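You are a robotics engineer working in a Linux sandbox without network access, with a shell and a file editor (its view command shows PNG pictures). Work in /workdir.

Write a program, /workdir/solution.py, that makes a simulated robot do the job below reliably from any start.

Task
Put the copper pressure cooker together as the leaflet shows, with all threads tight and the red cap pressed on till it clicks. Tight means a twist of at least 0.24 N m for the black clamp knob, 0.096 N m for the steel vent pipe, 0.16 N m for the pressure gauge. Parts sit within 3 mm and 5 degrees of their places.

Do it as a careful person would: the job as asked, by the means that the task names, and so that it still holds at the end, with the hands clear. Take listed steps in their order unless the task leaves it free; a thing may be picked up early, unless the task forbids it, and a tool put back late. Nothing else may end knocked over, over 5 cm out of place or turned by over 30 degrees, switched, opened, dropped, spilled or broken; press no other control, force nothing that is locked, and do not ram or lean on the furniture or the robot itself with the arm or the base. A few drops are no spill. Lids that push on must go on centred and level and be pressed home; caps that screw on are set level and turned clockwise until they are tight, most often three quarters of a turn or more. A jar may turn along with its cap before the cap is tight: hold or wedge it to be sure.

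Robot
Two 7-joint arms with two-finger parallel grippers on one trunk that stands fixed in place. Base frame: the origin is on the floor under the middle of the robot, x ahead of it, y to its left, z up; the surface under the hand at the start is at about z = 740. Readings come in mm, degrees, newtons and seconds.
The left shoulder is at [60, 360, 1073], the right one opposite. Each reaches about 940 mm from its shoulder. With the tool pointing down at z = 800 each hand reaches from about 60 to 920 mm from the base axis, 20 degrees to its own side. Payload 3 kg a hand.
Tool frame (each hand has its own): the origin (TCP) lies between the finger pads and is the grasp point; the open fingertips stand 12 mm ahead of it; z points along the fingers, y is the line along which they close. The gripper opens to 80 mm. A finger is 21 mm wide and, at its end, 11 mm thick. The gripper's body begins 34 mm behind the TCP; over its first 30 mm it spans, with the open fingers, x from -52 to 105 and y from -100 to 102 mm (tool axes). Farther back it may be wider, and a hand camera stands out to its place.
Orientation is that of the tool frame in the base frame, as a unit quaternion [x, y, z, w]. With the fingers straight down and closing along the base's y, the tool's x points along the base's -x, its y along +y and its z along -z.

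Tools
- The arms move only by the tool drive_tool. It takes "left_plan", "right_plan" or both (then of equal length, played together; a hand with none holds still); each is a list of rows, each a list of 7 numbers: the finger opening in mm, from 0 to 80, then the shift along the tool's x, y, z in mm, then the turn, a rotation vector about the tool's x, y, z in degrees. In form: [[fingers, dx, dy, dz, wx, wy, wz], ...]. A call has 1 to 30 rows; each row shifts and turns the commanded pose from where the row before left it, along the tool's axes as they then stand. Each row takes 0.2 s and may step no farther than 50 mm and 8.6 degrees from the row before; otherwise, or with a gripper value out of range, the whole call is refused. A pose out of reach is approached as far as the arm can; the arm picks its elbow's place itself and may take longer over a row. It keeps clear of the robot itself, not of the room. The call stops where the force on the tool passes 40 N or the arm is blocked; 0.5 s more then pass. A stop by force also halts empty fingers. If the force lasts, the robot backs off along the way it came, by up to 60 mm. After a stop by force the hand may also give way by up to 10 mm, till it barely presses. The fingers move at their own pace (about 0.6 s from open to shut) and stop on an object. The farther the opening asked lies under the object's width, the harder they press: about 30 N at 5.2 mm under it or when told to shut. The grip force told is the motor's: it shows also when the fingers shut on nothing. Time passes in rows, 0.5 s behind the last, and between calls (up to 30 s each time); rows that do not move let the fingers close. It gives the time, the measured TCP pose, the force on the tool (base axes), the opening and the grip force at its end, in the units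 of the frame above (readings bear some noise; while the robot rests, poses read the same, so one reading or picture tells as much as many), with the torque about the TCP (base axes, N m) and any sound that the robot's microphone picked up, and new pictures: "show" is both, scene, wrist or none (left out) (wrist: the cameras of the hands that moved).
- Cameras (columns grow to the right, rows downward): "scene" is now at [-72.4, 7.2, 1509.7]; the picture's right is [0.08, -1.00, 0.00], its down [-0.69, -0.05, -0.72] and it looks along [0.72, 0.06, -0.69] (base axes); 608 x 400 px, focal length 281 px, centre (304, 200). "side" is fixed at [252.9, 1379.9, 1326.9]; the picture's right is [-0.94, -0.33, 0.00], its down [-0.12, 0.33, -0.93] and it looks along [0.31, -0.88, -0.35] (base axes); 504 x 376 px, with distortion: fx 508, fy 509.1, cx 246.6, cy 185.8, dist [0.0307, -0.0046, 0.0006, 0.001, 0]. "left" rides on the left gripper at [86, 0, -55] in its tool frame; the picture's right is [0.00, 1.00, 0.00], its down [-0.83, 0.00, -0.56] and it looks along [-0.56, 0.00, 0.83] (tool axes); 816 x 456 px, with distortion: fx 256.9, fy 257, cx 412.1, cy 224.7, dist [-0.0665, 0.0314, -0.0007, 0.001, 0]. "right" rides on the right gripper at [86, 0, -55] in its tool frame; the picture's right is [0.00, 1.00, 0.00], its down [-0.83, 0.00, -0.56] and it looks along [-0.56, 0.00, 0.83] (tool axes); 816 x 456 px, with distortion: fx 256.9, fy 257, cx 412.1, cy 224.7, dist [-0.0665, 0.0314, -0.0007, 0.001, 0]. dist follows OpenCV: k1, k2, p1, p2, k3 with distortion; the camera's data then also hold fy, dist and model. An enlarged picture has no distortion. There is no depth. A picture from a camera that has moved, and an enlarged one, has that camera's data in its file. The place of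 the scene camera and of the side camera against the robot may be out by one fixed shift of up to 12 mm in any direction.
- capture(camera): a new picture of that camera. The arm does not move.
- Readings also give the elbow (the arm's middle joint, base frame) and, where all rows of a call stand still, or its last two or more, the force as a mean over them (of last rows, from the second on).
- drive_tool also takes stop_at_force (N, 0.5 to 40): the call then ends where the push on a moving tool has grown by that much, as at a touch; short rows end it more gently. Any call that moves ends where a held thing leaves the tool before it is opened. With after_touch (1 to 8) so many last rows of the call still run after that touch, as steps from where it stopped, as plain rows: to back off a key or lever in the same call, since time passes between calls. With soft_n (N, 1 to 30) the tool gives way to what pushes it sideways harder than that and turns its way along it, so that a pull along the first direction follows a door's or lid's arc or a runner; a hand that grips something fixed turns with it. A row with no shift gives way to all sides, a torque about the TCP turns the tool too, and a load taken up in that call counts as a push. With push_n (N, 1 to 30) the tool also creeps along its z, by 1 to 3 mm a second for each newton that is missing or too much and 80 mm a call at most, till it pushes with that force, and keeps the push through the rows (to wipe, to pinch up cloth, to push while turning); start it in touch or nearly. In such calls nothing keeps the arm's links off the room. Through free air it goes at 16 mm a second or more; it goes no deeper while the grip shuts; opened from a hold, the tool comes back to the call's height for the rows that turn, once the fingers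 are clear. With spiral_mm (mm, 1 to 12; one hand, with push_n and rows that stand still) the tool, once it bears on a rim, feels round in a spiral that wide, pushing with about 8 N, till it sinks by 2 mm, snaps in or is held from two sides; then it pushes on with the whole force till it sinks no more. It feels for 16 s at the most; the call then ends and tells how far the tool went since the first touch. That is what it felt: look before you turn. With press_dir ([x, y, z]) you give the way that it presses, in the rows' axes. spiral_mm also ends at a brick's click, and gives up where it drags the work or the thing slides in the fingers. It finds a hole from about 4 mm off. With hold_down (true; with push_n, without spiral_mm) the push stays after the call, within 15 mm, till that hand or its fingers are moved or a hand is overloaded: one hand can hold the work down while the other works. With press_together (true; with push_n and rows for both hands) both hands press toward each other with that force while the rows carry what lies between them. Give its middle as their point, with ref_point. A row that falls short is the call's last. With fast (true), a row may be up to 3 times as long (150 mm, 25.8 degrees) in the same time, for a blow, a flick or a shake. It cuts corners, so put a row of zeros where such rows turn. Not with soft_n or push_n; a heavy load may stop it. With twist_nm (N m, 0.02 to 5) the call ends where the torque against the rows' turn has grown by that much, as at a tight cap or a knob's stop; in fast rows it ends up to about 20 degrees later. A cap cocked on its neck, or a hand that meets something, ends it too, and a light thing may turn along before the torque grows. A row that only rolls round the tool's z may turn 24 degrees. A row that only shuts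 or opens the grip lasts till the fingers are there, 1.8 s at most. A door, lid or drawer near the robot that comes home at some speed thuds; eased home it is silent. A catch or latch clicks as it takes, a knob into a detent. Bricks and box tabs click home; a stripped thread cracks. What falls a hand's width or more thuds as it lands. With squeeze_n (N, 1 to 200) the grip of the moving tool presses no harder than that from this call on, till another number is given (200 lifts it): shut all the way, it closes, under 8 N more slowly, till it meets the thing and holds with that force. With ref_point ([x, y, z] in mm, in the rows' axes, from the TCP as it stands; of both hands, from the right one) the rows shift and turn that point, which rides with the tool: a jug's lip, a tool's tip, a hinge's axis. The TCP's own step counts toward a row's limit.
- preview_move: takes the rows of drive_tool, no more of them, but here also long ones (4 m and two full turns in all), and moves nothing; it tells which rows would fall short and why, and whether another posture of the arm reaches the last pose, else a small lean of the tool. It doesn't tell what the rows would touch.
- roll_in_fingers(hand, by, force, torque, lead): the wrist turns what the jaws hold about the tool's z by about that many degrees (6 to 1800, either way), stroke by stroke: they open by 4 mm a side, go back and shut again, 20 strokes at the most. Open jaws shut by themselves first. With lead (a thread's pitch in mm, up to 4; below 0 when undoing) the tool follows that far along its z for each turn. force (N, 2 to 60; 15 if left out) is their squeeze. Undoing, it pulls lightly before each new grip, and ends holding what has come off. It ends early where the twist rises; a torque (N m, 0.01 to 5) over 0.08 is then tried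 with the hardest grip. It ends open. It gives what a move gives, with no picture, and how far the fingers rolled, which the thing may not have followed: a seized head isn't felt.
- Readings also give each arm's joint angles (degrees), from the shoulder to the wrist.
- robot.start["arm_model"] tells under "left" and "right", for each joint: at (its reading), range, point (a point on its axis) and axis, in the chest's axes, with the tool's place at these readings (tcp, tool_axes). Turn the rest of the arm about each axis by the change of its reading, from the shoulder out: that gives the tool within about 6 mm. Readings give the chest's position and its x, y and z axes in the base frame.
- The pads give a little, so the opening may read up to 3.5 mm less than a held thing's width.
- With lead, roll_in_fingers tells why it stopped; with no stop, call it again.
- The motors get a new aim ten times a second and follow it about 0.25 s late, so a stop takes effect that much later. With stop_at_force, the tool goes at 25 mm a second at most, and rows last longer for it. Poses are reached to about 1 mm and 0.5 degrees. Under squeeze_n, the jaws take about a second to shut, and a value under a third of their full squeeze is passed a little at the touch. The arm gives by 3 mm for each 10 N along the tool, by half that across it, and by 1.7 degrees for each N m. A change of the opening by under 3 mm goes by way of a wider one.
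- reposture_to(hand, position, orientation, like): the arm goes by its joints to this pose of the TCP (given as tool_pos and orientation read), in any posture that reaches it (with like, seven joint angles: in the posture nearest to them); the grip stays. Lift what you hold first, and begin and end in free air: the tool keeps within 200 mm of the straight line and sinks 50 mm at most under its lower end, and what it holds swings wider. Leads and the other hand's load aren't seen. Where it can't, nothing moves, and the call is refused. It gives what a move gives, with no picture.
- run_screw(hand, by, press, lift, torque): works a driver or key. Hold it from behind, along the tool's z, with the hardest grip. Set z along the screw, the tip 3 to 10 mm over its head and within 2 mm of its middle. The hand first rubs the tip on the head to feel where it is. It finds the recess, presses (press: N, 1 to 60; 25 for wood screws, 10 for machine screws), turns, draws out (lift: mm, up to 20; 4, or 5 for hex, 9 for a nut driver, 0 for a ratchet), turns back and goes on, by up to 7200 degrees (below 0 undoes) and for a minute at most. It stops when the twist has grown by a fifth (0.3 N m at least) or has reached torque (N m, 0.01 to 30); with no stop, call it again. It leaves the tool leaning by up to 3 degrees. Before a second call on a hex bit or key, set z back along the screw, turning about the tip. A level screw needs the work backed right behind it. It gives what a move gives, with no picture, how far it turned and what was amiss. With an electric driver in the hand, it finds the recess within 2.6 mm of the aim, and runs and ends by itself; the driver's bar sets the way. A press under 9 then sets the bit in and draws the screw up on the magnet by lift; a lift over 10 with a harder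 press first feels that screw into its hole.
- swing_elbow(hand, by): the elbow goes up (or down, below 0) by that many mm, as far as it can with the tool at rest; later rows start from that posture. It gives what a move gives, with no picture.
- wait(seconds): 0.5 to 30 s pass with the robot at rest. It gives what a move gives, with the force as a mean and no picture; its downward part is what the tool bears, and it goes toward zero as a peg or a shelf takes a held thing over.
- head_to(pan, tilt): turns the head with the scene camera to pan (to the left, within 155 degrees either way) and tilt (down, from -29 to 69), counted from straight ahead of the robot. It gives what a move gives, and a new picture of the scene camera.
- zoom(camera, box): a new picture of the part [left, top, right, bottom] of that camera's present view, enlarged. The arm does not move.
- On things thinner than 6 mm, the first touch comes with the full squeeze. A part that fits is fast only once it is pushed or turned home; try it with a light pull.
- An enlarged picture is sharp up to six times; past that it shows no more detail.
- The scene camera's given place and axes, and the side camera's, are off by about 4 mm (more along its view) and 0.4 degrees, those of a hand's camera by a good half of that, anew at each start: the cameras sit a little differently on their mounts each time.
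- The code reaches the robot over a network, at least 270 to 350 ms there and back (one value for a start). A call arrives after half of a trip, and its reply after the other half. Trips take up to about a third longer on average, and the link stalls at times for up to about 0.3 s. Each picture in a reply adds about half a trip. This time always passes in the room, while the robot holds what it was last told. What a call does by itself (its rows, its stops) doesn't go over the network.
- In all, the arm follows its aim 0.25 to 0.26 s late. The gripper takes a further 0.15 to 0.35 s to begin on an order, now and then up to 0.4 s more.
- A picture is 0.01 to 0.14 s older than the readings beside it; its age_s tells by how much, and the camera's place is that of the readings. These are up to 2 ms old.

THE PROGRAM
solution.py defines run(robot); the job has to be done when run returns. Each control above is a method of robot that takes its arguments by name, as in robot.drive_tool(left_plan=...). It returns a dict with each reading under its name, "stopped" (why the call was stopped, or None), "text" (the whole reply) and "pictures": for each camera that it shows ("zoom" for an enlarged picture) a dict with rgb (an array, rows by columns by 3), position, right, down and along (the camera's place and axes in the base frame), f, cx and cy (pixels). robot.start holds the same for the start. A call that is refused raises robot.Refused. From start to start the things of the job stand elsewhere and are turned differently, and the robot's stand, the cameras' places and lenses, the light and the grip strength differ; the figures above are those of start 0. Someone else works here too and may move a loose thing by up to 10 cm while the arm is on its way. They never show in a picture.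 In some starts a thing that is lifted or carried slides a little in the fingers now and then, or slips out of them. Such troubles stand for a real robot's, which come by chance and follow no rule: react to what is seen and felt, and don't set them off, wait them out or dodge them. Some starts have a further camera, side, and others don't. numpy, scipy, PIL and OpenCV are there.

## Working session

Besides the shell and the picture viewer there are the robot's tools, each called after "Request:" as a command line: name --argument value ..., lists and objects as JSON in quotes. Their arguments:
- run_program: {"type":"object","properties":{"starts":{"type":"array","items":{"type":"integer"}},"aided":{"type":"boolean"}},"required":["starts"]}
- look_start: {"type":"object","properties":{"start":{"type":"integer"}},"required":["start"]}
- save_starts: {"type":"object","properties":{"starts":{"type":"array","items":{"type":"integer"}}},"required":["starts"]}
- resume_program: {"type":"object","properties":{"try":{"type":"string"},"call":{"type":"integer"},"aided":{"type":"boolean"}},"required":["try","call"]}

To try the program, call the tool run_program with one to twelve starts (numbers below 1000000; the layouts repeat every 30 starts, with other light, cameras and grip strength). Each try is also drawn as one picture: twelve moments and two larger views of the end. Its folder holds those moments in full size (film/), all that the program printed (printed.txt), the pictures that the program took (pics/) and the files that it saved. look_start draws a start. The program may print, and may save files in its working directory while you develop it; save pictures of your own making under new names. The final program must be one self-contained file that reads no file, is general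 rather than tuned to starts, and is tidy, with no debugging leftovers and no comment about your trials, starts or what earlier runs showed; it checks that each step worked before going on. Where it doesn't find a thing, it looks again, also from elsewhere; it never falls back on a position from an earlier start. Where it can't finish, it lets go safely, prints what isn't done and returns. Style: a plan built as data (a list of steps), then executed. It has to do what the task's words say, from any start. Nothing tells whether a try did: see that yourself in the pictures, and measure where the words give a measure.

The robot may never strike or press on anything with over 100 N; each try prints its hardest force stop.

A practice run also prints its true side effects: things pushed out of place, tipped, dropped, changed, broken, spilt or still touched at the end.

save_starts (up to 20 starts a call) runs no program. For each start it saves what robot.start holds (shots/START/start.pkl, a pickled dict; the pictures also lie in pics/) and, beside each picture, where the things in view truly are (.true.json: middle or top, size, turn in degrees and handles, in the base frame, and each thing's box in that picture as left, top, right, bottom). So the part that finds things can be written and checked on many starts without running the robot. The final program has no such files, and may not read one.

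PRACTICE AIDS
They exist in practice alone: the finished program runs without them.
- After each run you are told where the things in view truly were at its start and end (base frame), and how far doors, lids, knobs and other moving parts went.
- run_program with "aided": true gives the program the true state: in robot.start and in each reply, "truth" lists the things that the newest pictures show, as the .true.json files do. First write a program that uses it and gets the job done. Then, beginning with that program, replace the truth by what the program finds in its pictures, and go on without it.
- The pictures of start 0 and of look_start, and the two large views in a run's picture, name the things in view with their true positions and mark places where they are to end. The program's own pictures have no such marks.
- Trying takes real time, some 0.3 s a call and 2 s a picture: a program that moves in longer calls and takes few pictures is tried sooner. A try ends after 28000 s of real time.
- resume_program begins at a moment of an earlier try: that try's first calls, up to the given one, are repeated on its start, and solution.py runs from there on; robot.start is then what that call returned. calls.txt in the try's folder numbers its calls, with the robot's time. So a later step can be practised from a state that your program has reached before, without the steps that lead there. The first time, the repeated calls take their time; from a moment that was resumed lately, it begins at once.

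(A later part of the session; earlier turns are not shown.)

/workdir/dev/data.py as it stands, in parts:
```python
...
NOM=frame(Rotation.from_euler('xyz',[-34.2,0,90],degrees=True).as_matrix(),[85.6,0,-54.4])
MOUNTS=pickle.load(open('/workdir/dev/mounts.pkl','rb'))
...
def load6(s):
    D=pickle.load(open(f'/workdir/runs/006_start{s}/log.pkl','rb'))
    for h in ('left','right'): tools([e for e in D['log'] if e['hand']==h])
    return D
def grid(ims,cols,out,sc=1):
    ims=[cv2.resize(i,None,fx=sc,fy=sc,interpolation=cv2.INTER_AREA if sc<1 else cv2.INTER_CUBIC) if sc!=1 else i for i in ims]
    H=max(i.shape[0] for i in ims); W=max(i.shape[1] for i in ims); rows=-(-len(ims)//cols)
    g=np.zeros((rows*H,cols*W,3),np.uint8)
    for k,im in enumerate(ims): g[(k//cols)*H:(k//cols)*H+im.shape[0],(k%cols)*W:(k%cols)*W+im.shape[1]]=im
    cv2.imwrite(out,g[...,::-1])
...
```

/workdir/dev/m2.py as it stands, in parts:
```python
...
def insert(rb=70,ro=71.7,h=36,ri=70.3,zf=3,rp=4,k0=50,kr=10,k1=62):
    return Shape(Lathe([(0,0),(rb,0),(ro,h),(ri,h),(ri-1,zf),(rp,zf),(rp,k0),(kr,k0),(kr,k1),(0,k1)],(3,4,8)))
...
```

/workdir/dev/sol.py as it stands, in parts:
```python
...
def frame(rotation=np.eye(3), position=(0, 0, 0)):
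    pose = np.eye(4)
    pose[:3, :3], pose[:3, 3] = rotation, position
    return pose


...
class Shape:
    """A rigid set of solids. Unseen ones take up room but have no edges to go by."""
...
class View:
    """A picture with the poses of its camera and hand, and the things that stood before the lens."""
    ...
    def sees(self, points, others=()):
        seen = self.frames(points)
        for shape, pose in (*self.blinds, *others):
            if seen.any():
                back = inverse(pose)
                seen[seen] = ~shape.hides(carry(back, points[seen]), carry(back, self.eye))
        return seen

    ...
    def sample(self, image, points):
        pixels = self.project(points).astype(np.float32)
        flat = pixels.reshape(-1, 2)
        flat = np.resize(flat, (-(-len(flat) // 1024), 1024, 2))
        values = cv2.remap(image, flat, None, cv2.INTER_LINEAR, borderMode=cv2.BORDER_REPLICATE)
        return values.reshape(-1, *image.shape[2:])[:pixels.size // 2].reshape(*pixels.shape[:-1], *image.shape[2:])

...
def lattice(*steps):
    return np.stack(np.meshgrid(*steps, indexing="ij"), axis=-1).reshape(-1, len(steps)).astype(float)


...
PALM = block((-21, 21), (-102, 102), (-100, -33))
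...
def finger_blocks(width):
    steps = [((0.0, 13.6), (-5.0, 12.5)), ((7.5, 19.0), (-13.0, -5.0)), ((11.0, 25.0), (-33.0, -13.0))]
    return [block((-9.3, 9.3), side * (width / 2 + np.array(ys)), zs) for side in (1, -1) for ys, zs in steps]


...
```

View /workdir/v/m.png

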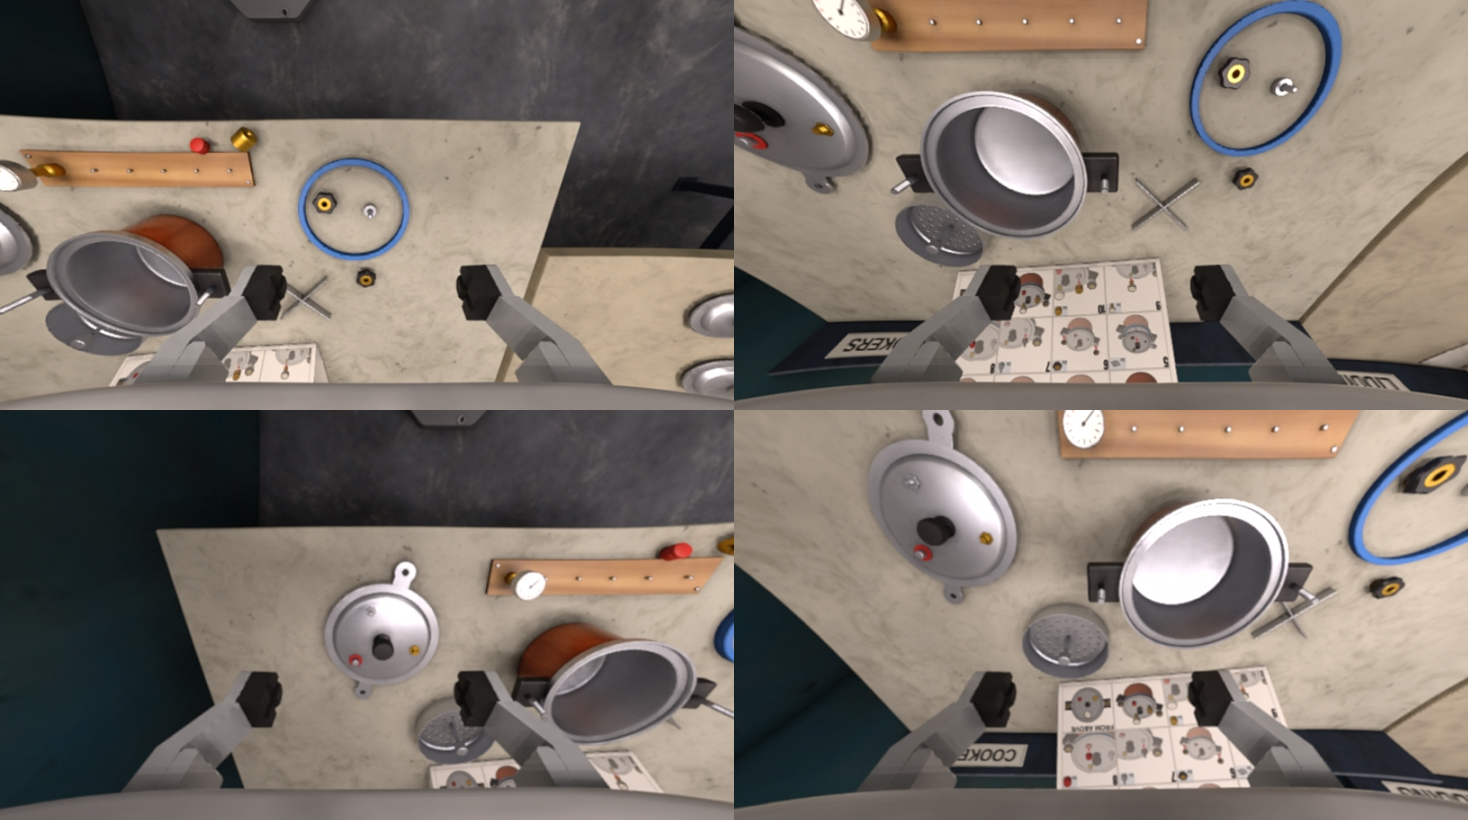

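```bash
cd /workdir
cat > dev/p1.py <<'EOF'
import sys,time; sys.path.insert(0,'/workdir/dev')
from data import *
def views6(s):
    D=load6(s); V=[]
    for e in D['log']:
        if e['tag']=='survey':
            m=MOUNTS[(s,e['hand'])]
            if np.shape(m)!=(4,4): m=NOM@frame(Rotation.from_rotvec(m[3:],degrees=True).as_matrix(),m[:3])
            V.append(View(e['pic'],e['tool']@m,e['tool'],[(Shape(*finger_blocks(80),PALM),e['tool'])]))
    return V,D['start']['truth']
if __name__=='__main__':
    print(MOUNTS[(0,'left')])
    V,T=views6(4); print(T)
    CELL=2.5; xs=np.arange(380,1020,CELL); ys=np.arange(-760,800,CELL)
    ims=[]
    for z in (748,):
        P=lattice(xs,ys,[z]).reshape(len(xs),len(ys),3)
        acc=0;W=0
        for v in V:
            t=time.time()
            w=v.sees(P[2::4,2::4].reshape(-1,3)).reshape(P[2::4,2::4].shape[:2]); w=cv2.resize(cv2.erode(w.astype(np.uint8),np.ones((3,3))),P.shape[1::-1],interpolation=cv2.INTER_NEAREST)/(np.linalg.norm(P-v.eye,axis=-1)/300)**4
            acc=acc+v.sample(v.rgb,P)*w[...,None]; W=W+w
            print(time.time()-t)
        ims.append((acc/(W[...,None]+1e-6)).astype(np.uint8)[::-1,::-1])
    grid(ims,1,'/workdir/v/m.png',2)
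EOF
python3 dev/p1.py
```

```text
[[ -0.    -0.83  -0.56  87.3 ]
 [  1.    -0.     0.     1.69]
 [ -0.    -0.56   0.83 -56.78]
 [  0.     0.     0.     1.  ]]
[{'name': 'copper cooker pot', 'centre': [776.0, 40.0, 800.0], 'size': [252.0, 181.0, 120.0], 'yaw': -90.0, 'tilt': 0, 'foot_top_z': [740.0, 860.0]}, {'name': 'cross trivet', 'centre': [871.0, 245.0, 748.0], 'size': [134.0, 134.0, 16.0], 'yaw': -45.0, 'tilt': 0, 'foot_top_z': [740.0, 756.0]}, {'name': 'steel steamer insert', 'centre': [921.0, -130.0, 771.0], 'size': [144.0, 144.0, 62.0], 'yaw': -90.0, 'tilt': 0, 'foot_top_z': [740.0, 802.0]}, {'name': 'blue sealing ring', 'centre': [698.0, 344.0, 745.0], 'size': [171.0, 171.0, 11.0], 'yaw': -73.0, 'tilt': 0, 'foot_top_z': [740.0, 751.0]}, {'name': 'steel cooker lid', 'centre': [726.0, -270.0, 764.0], 'size': [250.0, 180.0, 49.0], 'yaw': -17.0, 'tilt': 0, 'foot_top_z': [740.0, 789.0], 'handles': [[726.0, -270.0, 781.0]]}, {'name': 'brass valve weight', 'centre': [583.0, 199.0, 753.0], 'size': [27.0, 27.0, 26.0], 'yaw': -143.0, 'tilt': 90, 'foot_top_z': [735.0, 771.0]}, {'name': 'black clamp knob', 'centre': [678.0, 302.0, 749.0], 'size': [36.0, 36.0, 19.0], 'yaw': -6.0, 'tilt': 0, 'foot_top_z': [740.0, 759.0]}, {'name': 'black clamp knob', 'centre': [818.0, 362.0, 749.0], 'size': [36.0, 36.0, 19.0], 'yaw': 80.0, 'tilt': 0, 'foot_top_z': [740.0, 759.0]}, {'name': 'steel vent pipe', 'centre': [692.0, 369.0, 756.0], 'size': [20.0, 20.0, 32.0], 'yaw': -18.0, 'tilt': 0, 'foot_top_z': [740.0, 772.0]}, {'name': 'red safety cap', 'centre': [593.0, 130.0, 752.0], 'size': [21.0, 21.0, 16.0], 'yaw': -32.0, 'tilt': 28, 'foot_top_z': [738.0, 765.0]}, {'name': 'pressure gauge', 'centre': [629.0, -85.0, 771.0], 'size': [38.0, 38.0, 46.0], 'yaw': -90.0, 'tilt': 0, 'foot_top_z': [748.0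, 794.0]}]
0.07722187042236328
0.06061410903930664
0.05441451072692871
0.06258630752563477
0.06428074836730957
0.05007529258728027
0.05338454246520996
0.05411696434020996
```

View /workdir/v/m.png

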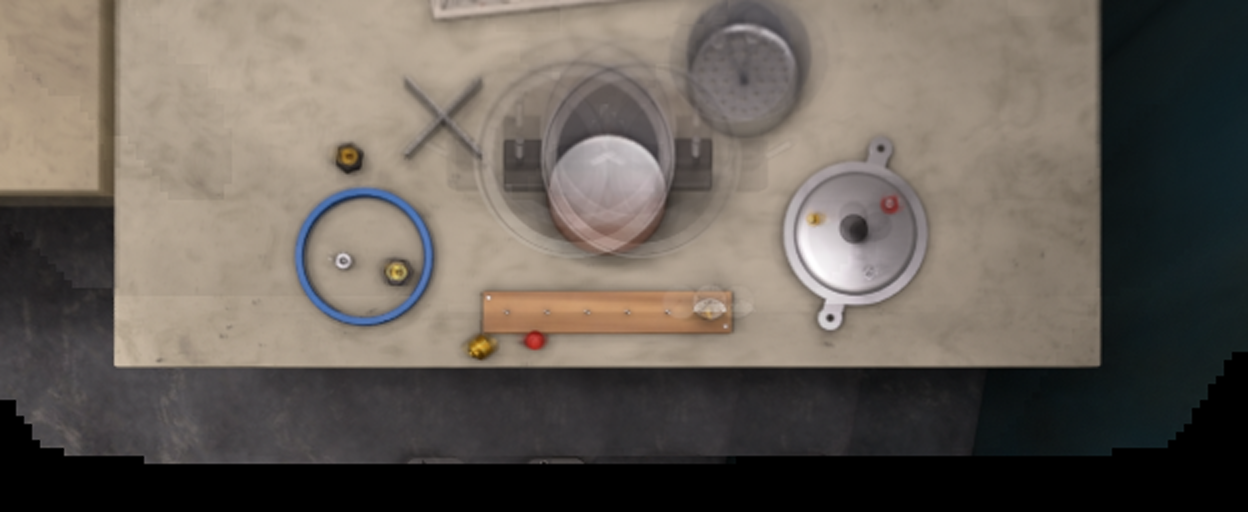

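```bash
cd /workdir; wc -l src/*.py dev/*.py; cat src/a_geometry.py src/b_solids.py
```

```text
   111 src/a_geometry.py
   197 src/b_solids.py
   153 src/c_vision.py
   197 src/d_arm.py
    93 src/e_camera.py
   105 src/f_parts.py
   113 src/g_cell.py
    72 dev/cal0.py
    46 dev/cal1.py
    21 dev/cal2.py
    26 dev/cal3.py
    34 dev/data.py
    18 dev/e1.py
    12 dev/e10.py
    27 dev/e11.py
     5 dev/e12.py
    22 dev/e13.py
    16 dev/e14.py
    42 dev/e2.py
    34 dev/e3.py
    29 dev/e4.py
    43 dev/e5.py
    19 dev/e6.py
    15 dev/e7.py
    23 dev/e8.py
    28 dev/e9.py
    18 dev/fing.py
    32 dev/fing2.py
    64 dev/lib0.py
     8 dev/lm.py
    15 dev/m1.py
    35 dev/m2.py
    11 dev/m3.py
    58 dev/meas.py
    12 dev/mont.py
    25 dev/p1.py
   969 dev/sol.py
     9 dev/t1.py
    39 dev/tune.py
     8 dev/util.py
   173 dev/x.py
  2977 total
"""Assembles the pressure cooker as its leaflet shows.

Every part has a small solid model that is fitted to the edges in the hand cameras' pictures, on the
table, in the fingers and at its place. Grasps are searched for reach and clearance. The job is the
list PLAN at the end of the file; each step is checked before the next one begins.

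Units are mm, degrees, N and N m. A pose is a 4 x 4 matrix, in the base frame unless named otherwise.
"""
import itertools
from dataclasses import dataclass, field

import cv2
import numpy as np
from scipy import ndimage
from scipy.spatial.transform import Rotation


class Trouble(Exception):
    """Something did not go as planned."""


# ---------------------------------------------------------------------------------------------
# Poses
# ---------------------------------------------------------------------------------------------

X, Y, Z = np.eye(3)


def unit(v):
    v = np.asarray(v, float)
    return v / np.maximum(np.linalg.norm(v, axis=-1, keepdims=True), 1e-9)


def frame(rotation=np.eye(3), position=(0, 0, 0)):
    pose = np.eye(4)
    pose[:3, :3], pose[:3, 3] = rotation, position
    return pose


def shift(*offset):
    return frame(position=np.ravel(offset))


def turn(vector, about=(0, 0, 0)):
    """The turn by a rotation vector about a point."""
    rotation = Rotation.from_rotvec(np.asarray(vector, float), degrees=True).as_matrix()
    return frame(rotation, about - rotation @ np.asarray(about, float))


def turn_of(pose):
    return Rotation.from_matrix(pose[..., :3, :3]).as_rotvec(degrees=True)


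def inverse(pose):
    return np.linalg.inv(pose)


def place_of(pose):
    return pose[..., :3, 3].copy()


def axis_of(pose):
    return pose[..., :3, 2].copy()


def carry(pose, points):
    """Points moved by a pose, or by each of a stack of poses."""
    points = np.asarray(points, float)
    moved = points.reshape(-1, 3) @ np.swapaxes(pose[..., :3, :3], -1, -2) + pose[..., None, :3, 3]
    return moved.reshape(pose.shape[:-2] + points.shape)


def angle_between(a, b):
    return np.degrees(np.arccos(np.clip(np.sum(unit(a) * unit(b), axis=-1), -1, 1)))


def swing(a, b, about=(0, 0, 0)):
    """The least turn that takes direction a to direction b."""
    normal = np.cross(a, b)
    if np.linalg.norm(normal) < 1e-6:
        normal = np.cross(a, X if abs(unit(a)[0]) < 0.9 else Y)
    return turn(unit(normal) * angle_between(a, b), about)


def wrap(angle, period=360.0):
    return (angle + period / 2) % period - period / 2


def heading(v):
    return np.degrees(np.arctan2(v[..., 1], v[..., 0]))


def toward(angle):
    angle = np.radians(angle)
    return np.stack([np.cos(angle), np.sin(angle), np.zeros_like(angle)], axis=-1)


def flat_distance(a, b):
    return np.linalg.norm((np.asarray(a) - b)[..., :2], axis=-1)


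def standing(position, yaw=0.0):
    return shift(position) @ turn(Z * yaw)


FINGERS_DOWN = turn(Y * 180)


def hand_pose(position, yaw=0.0, lean=0.0):
    """Fingers down, the camera behind them as seen along yaw; lean tips the fingers away from it."""
    return standing(position, yaw) @ turn(-Y * lean) @ FINGERS_DOWN


# ---------------------------------------------------------------------------------------------
# Solids: their outlines as a camera sees them, what they hide, and how far points are from them
# ---------------------------------------------------------------------------------------------

def polygon_distance(corners, points):
    """Distance of plane points from a closed polygon, negative inside."""
    start = corners[:, None]
    side = np.roll(corners, -1, axis=0)[:, None] - start
    offset = points[None] - start
    along = np.clip((offset * side).sum(-1) / (side * side).sum(-1), 0, 1)
    distance = np.linalg.norm(offset - along[..., None] * side, axis=-1).min(axis=0)
    straddles = (offset[..., 1] >= 0) != (offset[..., 1] >= side[..., 1])
    left = (side[..., 0] * offset[..., 1] - side[..., 1] * offset[..., 0]) * side[..., 1] > 0
    return np.where((straddles & left).sum(axis=0) % 2, -distance, distance)


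class Lathe:
    """A turned solid. The profile of (radius, height) runs anticlockwise; creases are its sharp corners."""

    def __init__(self, profile, creases=(), at=(0, 0)):
        self.profile, self.creases = np.array(profile, float), set(creases)
        self.centre = np.array([*at, 0.0])
        self.sides = np.roll(self.profile, -1, axis=0) - self.profile
        self.normals = unit(self.sides[:, ::-1] * [1, -1])
        radius = self.profile[:, 0].max()
        self.box = self.centre + [[-radius, -radius, self.profile[:, 1].min()], [radius, radius, self.profile[:, 1].max()]]

    def outline(self, eye, spacing):
        """Points of the edges that face the eye, with their directions and outward normals."""
        eye = eye - self.centre
        found = []
        for i, (radius, height) in enumerate(self.profile):
            before, after = self.normals[i - 1], self.normals[i]
            if radius > 0:
                out = toward(np.linspace(0, 360, int(np.clip(6.3 * radius / spacing, 14, 240)), endpoint=False))
                seen = [n[0] * (out @ eye - radius) + n[1] * (eye[2] - height) > 0 for n in (before, after)]
                convex = before[0] * after[1] - before[1] * after[0] > 0
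                out = out[(seen[0] != seen[1]) & convex | seen[0] & seen[1] & (i in self.creases)]
                normal = unit(before + after)
                found.append((out * radius + Z * height, np.cross(Z, out), out * normal[0] + Z * normal[1]))
            length = np.linalg.norm(self.sides[i])
            if after[0] > 0.2 and length > 1.5:
                cosine = (radius - after[1] * (eye[2] - height) / after[0]) / max(np.hypot(*eye[:2]), 1e-6)
                if abs(cosine) < 1:
                    count = int(np.ceil(length / spacing))
                    r, z = (self.profile[i] + np.outer((np.arange(count) + 0.5) / count, self.sides[i])).T
                    for out in toward(heading(eye) + np.degrees(np.arccos(cosine)) * np.array([1, -1])):
                        found.append((np.outer(r, out) + np.outer(z, Z),
                                      np.tile(unit(out * self.sides[i, 0] + Z * self.sides[i, 1]), (count, 1)),
                                      np.tile(out * after[0] + Z * after[1], (count, 1))))
        points, directions, normals = map(np.concatenate, zip(*found))
        return points + self.centre, directions, normals

    def hides(self, points, eye):
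        start, ray = (points - self.centre)[None], (eye - points)[None]
        (r, z), (dr, dz) = self.profile.T[..., None], self.sides.T[..., None]
        dz = np.where(np.abs(dz) < 0.01, 0.01, dz)
        r_start, r_ray = r + dr / dz * (start[..., 2] - z), dr / dz * ray[..., 2]
        a = (ray[..., :2] ** 2).sum(-1) - r_ray ** 2
        b = (start[..., :2] * ray[..., :2]).sum(-1) - r_start * r_ray
        c = (start[..., :2] ** 2).sum(-1) - r_start ** 2
        square = b * b - a * c
        hidden = np.zeros(len(points), bool)
        for sign in (1, -1):
            t = (-b + sign * np.sqrt(square.clip(0))) / np.where(np.abs(a) < 1e-9, 1e-9, a)
            along = (start[..., 2] + t * ray[..., 2] - z) / dz
            hidden |= ((square > 0) & (t > 0) & (t < 1) & (along >= 0) & (along <= 1)).any(axis=0)
        return hidden

    def distance(self, points):
        points = points - self.centre
        return polygon_distance(self.profile, np.c_[np.hypot(points[:, 0], points[:, 1]) + 1e-6, points[:, 2]])

    def surface(self, spacing):
        rings = []
        for corner, side in zip(self.profile, self.sides):
            count = int(np.ceil(np.linalg.norm(side) / spacing))
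            for r, z in corner + np.outer(np.arange(count) / count, side):
                if r > 0:
                    rings.append(toward(np.linspace(0, 360, max(8, int(6.3 * r / spacing)), endpoint=False)) * r + Z * z)
        return np.concatenate(rings) + self.centre


class Prism:
    """A plane polygon, anticlockwise, drawn out from one height to another."""

    def __init__(self, corners, bottom, top, creases=True):
        self.corners, self.levels, self.creases = np.array(corners, float), (bottom, top), creases
        self.sides = np.roll(self.corners, -1, axis=0) - self.corners
        self.normals = np.c_[unit(self.sides[:, ::-1] * [1, -1]), np.zeros(len(self.sides))]
        self.box = np.array([[*self.corners.min(axis=0), bottom], [*self.corners.max(axis=0), top]])

    def rim(self, spacing):
        """Points round the polygon, with the number of the side that each lies on."""
        counts = np.ceil(np.linalg.norm(self.sides, axis=1) / spacing).astype(int)
        side = np.repeat(np.arange(len(counts)), counts)
        along = np.concatenate([(np.arange(count) + 0.5) / count for count in counts])
        return np.c_[self.corners[side] + self.sides[side] * along[:, None], np.zeros(len(side))], side

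    def outline(self, eye, spacing):
        rim, side = self.rim(spacing)
        wall_seen = ((eye[:2] - self.corners) * self.normals[:, :2]).sum(-1) > 0
        found = []
        for level, up in zip(self.levels, (-1, 1)):
            end_seen = up * (eye[2] - level) > 0
            keep = (wall_seen[side] != end_seen) | wall_seen[side] & end_seen & self.creases
            normals = self.normals[side[keep]]
            found.append((rim[keep] + Z * level, np.cross(Z, normals), unit(normals + up * Z)))
        count = int(np.ceil(np.ptp(self.levels) / spacing))
        heights = self.levels[0] + np.ptp(self.levels) * (np.arange(count) + 0.5) / count
        for i in np.flatnonzero(wall_seen != np.roll(wall_seen, 1)):
            if np.cross(self.normals[i - 1], self.normals[i])[2] > 0:
                found.append((np.c_[np.tile(self.corners[i], (count, 1)), heights], np.tile(Z, (count, 1)),
                              np.tile(unit(self.normals[i - 1] + self.normals[i]), (count, 1))))
        return tuple(map(np.concatenate, zip(*found)))

    def hides(self, points, eye):
        ray = eye - points
        offset, side = self.corners[:, None] - points[None, :, :2], self.sides[:, None]
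        cross = ray[:, 0] * side[..., 1] - ray[:, 1] * side[..., 0]
        cross = np.where(np.abs(cross) < 1e-9, 1e-9, cross)
        t = (offset[..., 0] * side[..., 1] - offset[..., 1] * side[..., 0]) / cross
        along = (offset[..., 0] * ray[:, 1] - offset[..., 1] * ray[:, 0]) / cross
        height = points[:, 2] + t * ray[:, 2]
        hidden = ((t > 0) & (t < 1) & (along >= 0) & (along <= 1)
                  & (height > self.levels[0]) & (height < self.levels[1])).any(axis=0)
        for level in self.levels:
            t = (level - points[:, 2]) / np.where(np.abs(ray[:, 2]) < 1e-9, 1e-9, ray[:, 2])
            hidden |= (t > 0) & (t < 1) & (polygon_distance(self.corners, (points + t[:, None] * ray)[:, :2]) < 0)
        return hidden

    def distance(self, points):
        beside = polygon_distance(self.corners, points[:, :2])
        beyond = np.maximum(self.levels[0] - points[:, 2], points[:, 2] - self.levels[1])
        return np.hypot(beside.clip(0), beyond.clip(0)) + np.maximum(beside, beyond).clip(None, 0)

    def surface(self, spacing):
        rim, _ = self.rim(spacing)
        rim = np.r_[rim, np.c_[self.corners, np.zeros(len(self.corners))]]
        walls = [rim + Z * z for z in np.linspace(*self.levels, int(np.ceil(np.ptp(self.levels) / spacing)) + 1)]
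        grid = np.stack(np.meshgrid(*[np.arange(lo + spacing / 2, hi, spacing) for lo, hi in self.box.T[:2]]), -1).reshape(-1, 2)
        grid = grid[polygon_distance(self.corners, grid) < 0]
        return np.concatenate(walls + [np.c_[grid, np.full(len(grid), z)] for z in self.levels])


def block(xs, ys, zs, creases=True):
    (x0, x1), (y0, y1) = sorted(xs), sorted(ys)
    return Prism([(x0, y0), (x1, y0), (x1, y1), (x0, y1)], *zs, creases)


def cylinder(radius, bottom, top, at=(0, 0), creases=()):
    return Lathe([(0, bottom), (radius, bottom), (radius, top), (0, top)], creases, at)


class Shape:
    """A rigid set of solids. Unseen ones take up room but have no edges to go by."""

    def __init__(self, *solids, unseen=()):
        self.seen, self.solids = solids, (*solids, *unseen)
        corners = np.concatenate([solid.box for solid in self.solids])
        self.box = np.array([corners.min(axis=0), corners.max(axis=0)])
        self.middle, self.size = self.box.mean(axis=0), np.linalg.norm(np.ptp(self.box, axis=0))

    def outline(self, eye, spacing, framed):
        """The visible edge points with their directions and normals, all in the shape's own frame."""
        edges = [np.concatenate(kind) for kind in zip(*(solid.outline(eye, spacing) for solid in self.seen))]
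        points, directions, normals = np.array(edges)[:, framed(edges[0])]
        outside = points + 0.25 * normals
        visible = ~self.hides(outside, eye)
        if len(self.solids) > 1:
            visible &= self.distance(outside, within=1) > 0
        return points[visible], directions[visible], normals[visible]

    def hides(self, points, eye):
        hidden = np.zeros(len(points), bool)
        ray = eye - points
        ray = np.where(np.abs(ray) < 1e-9, 1e-9, ray)
        for solid in self.solids:
            ends = (solid.box[:, None] - points) / ray
            near = ~hidden & (ends.min(axis=0).max(axis=1).clip(0) <= ends.max(axis=0).min(axis=1).clip(None, 1))
            if near.any():
                hidden[near] = solid.hides(points[near], eye)
        return hidden

    def distance(self, points, within):
        """Signed distances of points from the shape, cut off at within."""
        distance = np.full(len(points), float(within))
        for solid in self.solids:
            near = ((points > solid.box[0] - within) & (points < solid.box[1] + within)).all(axis=1)
            if near.any():
                distance[near] = np.minimum(distance[near], solid.distance(points[near]))
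        return distance

    def surface(self, spacing):
        return np.concatenate([solid.surface(spacing) for solid in self.solids])
```

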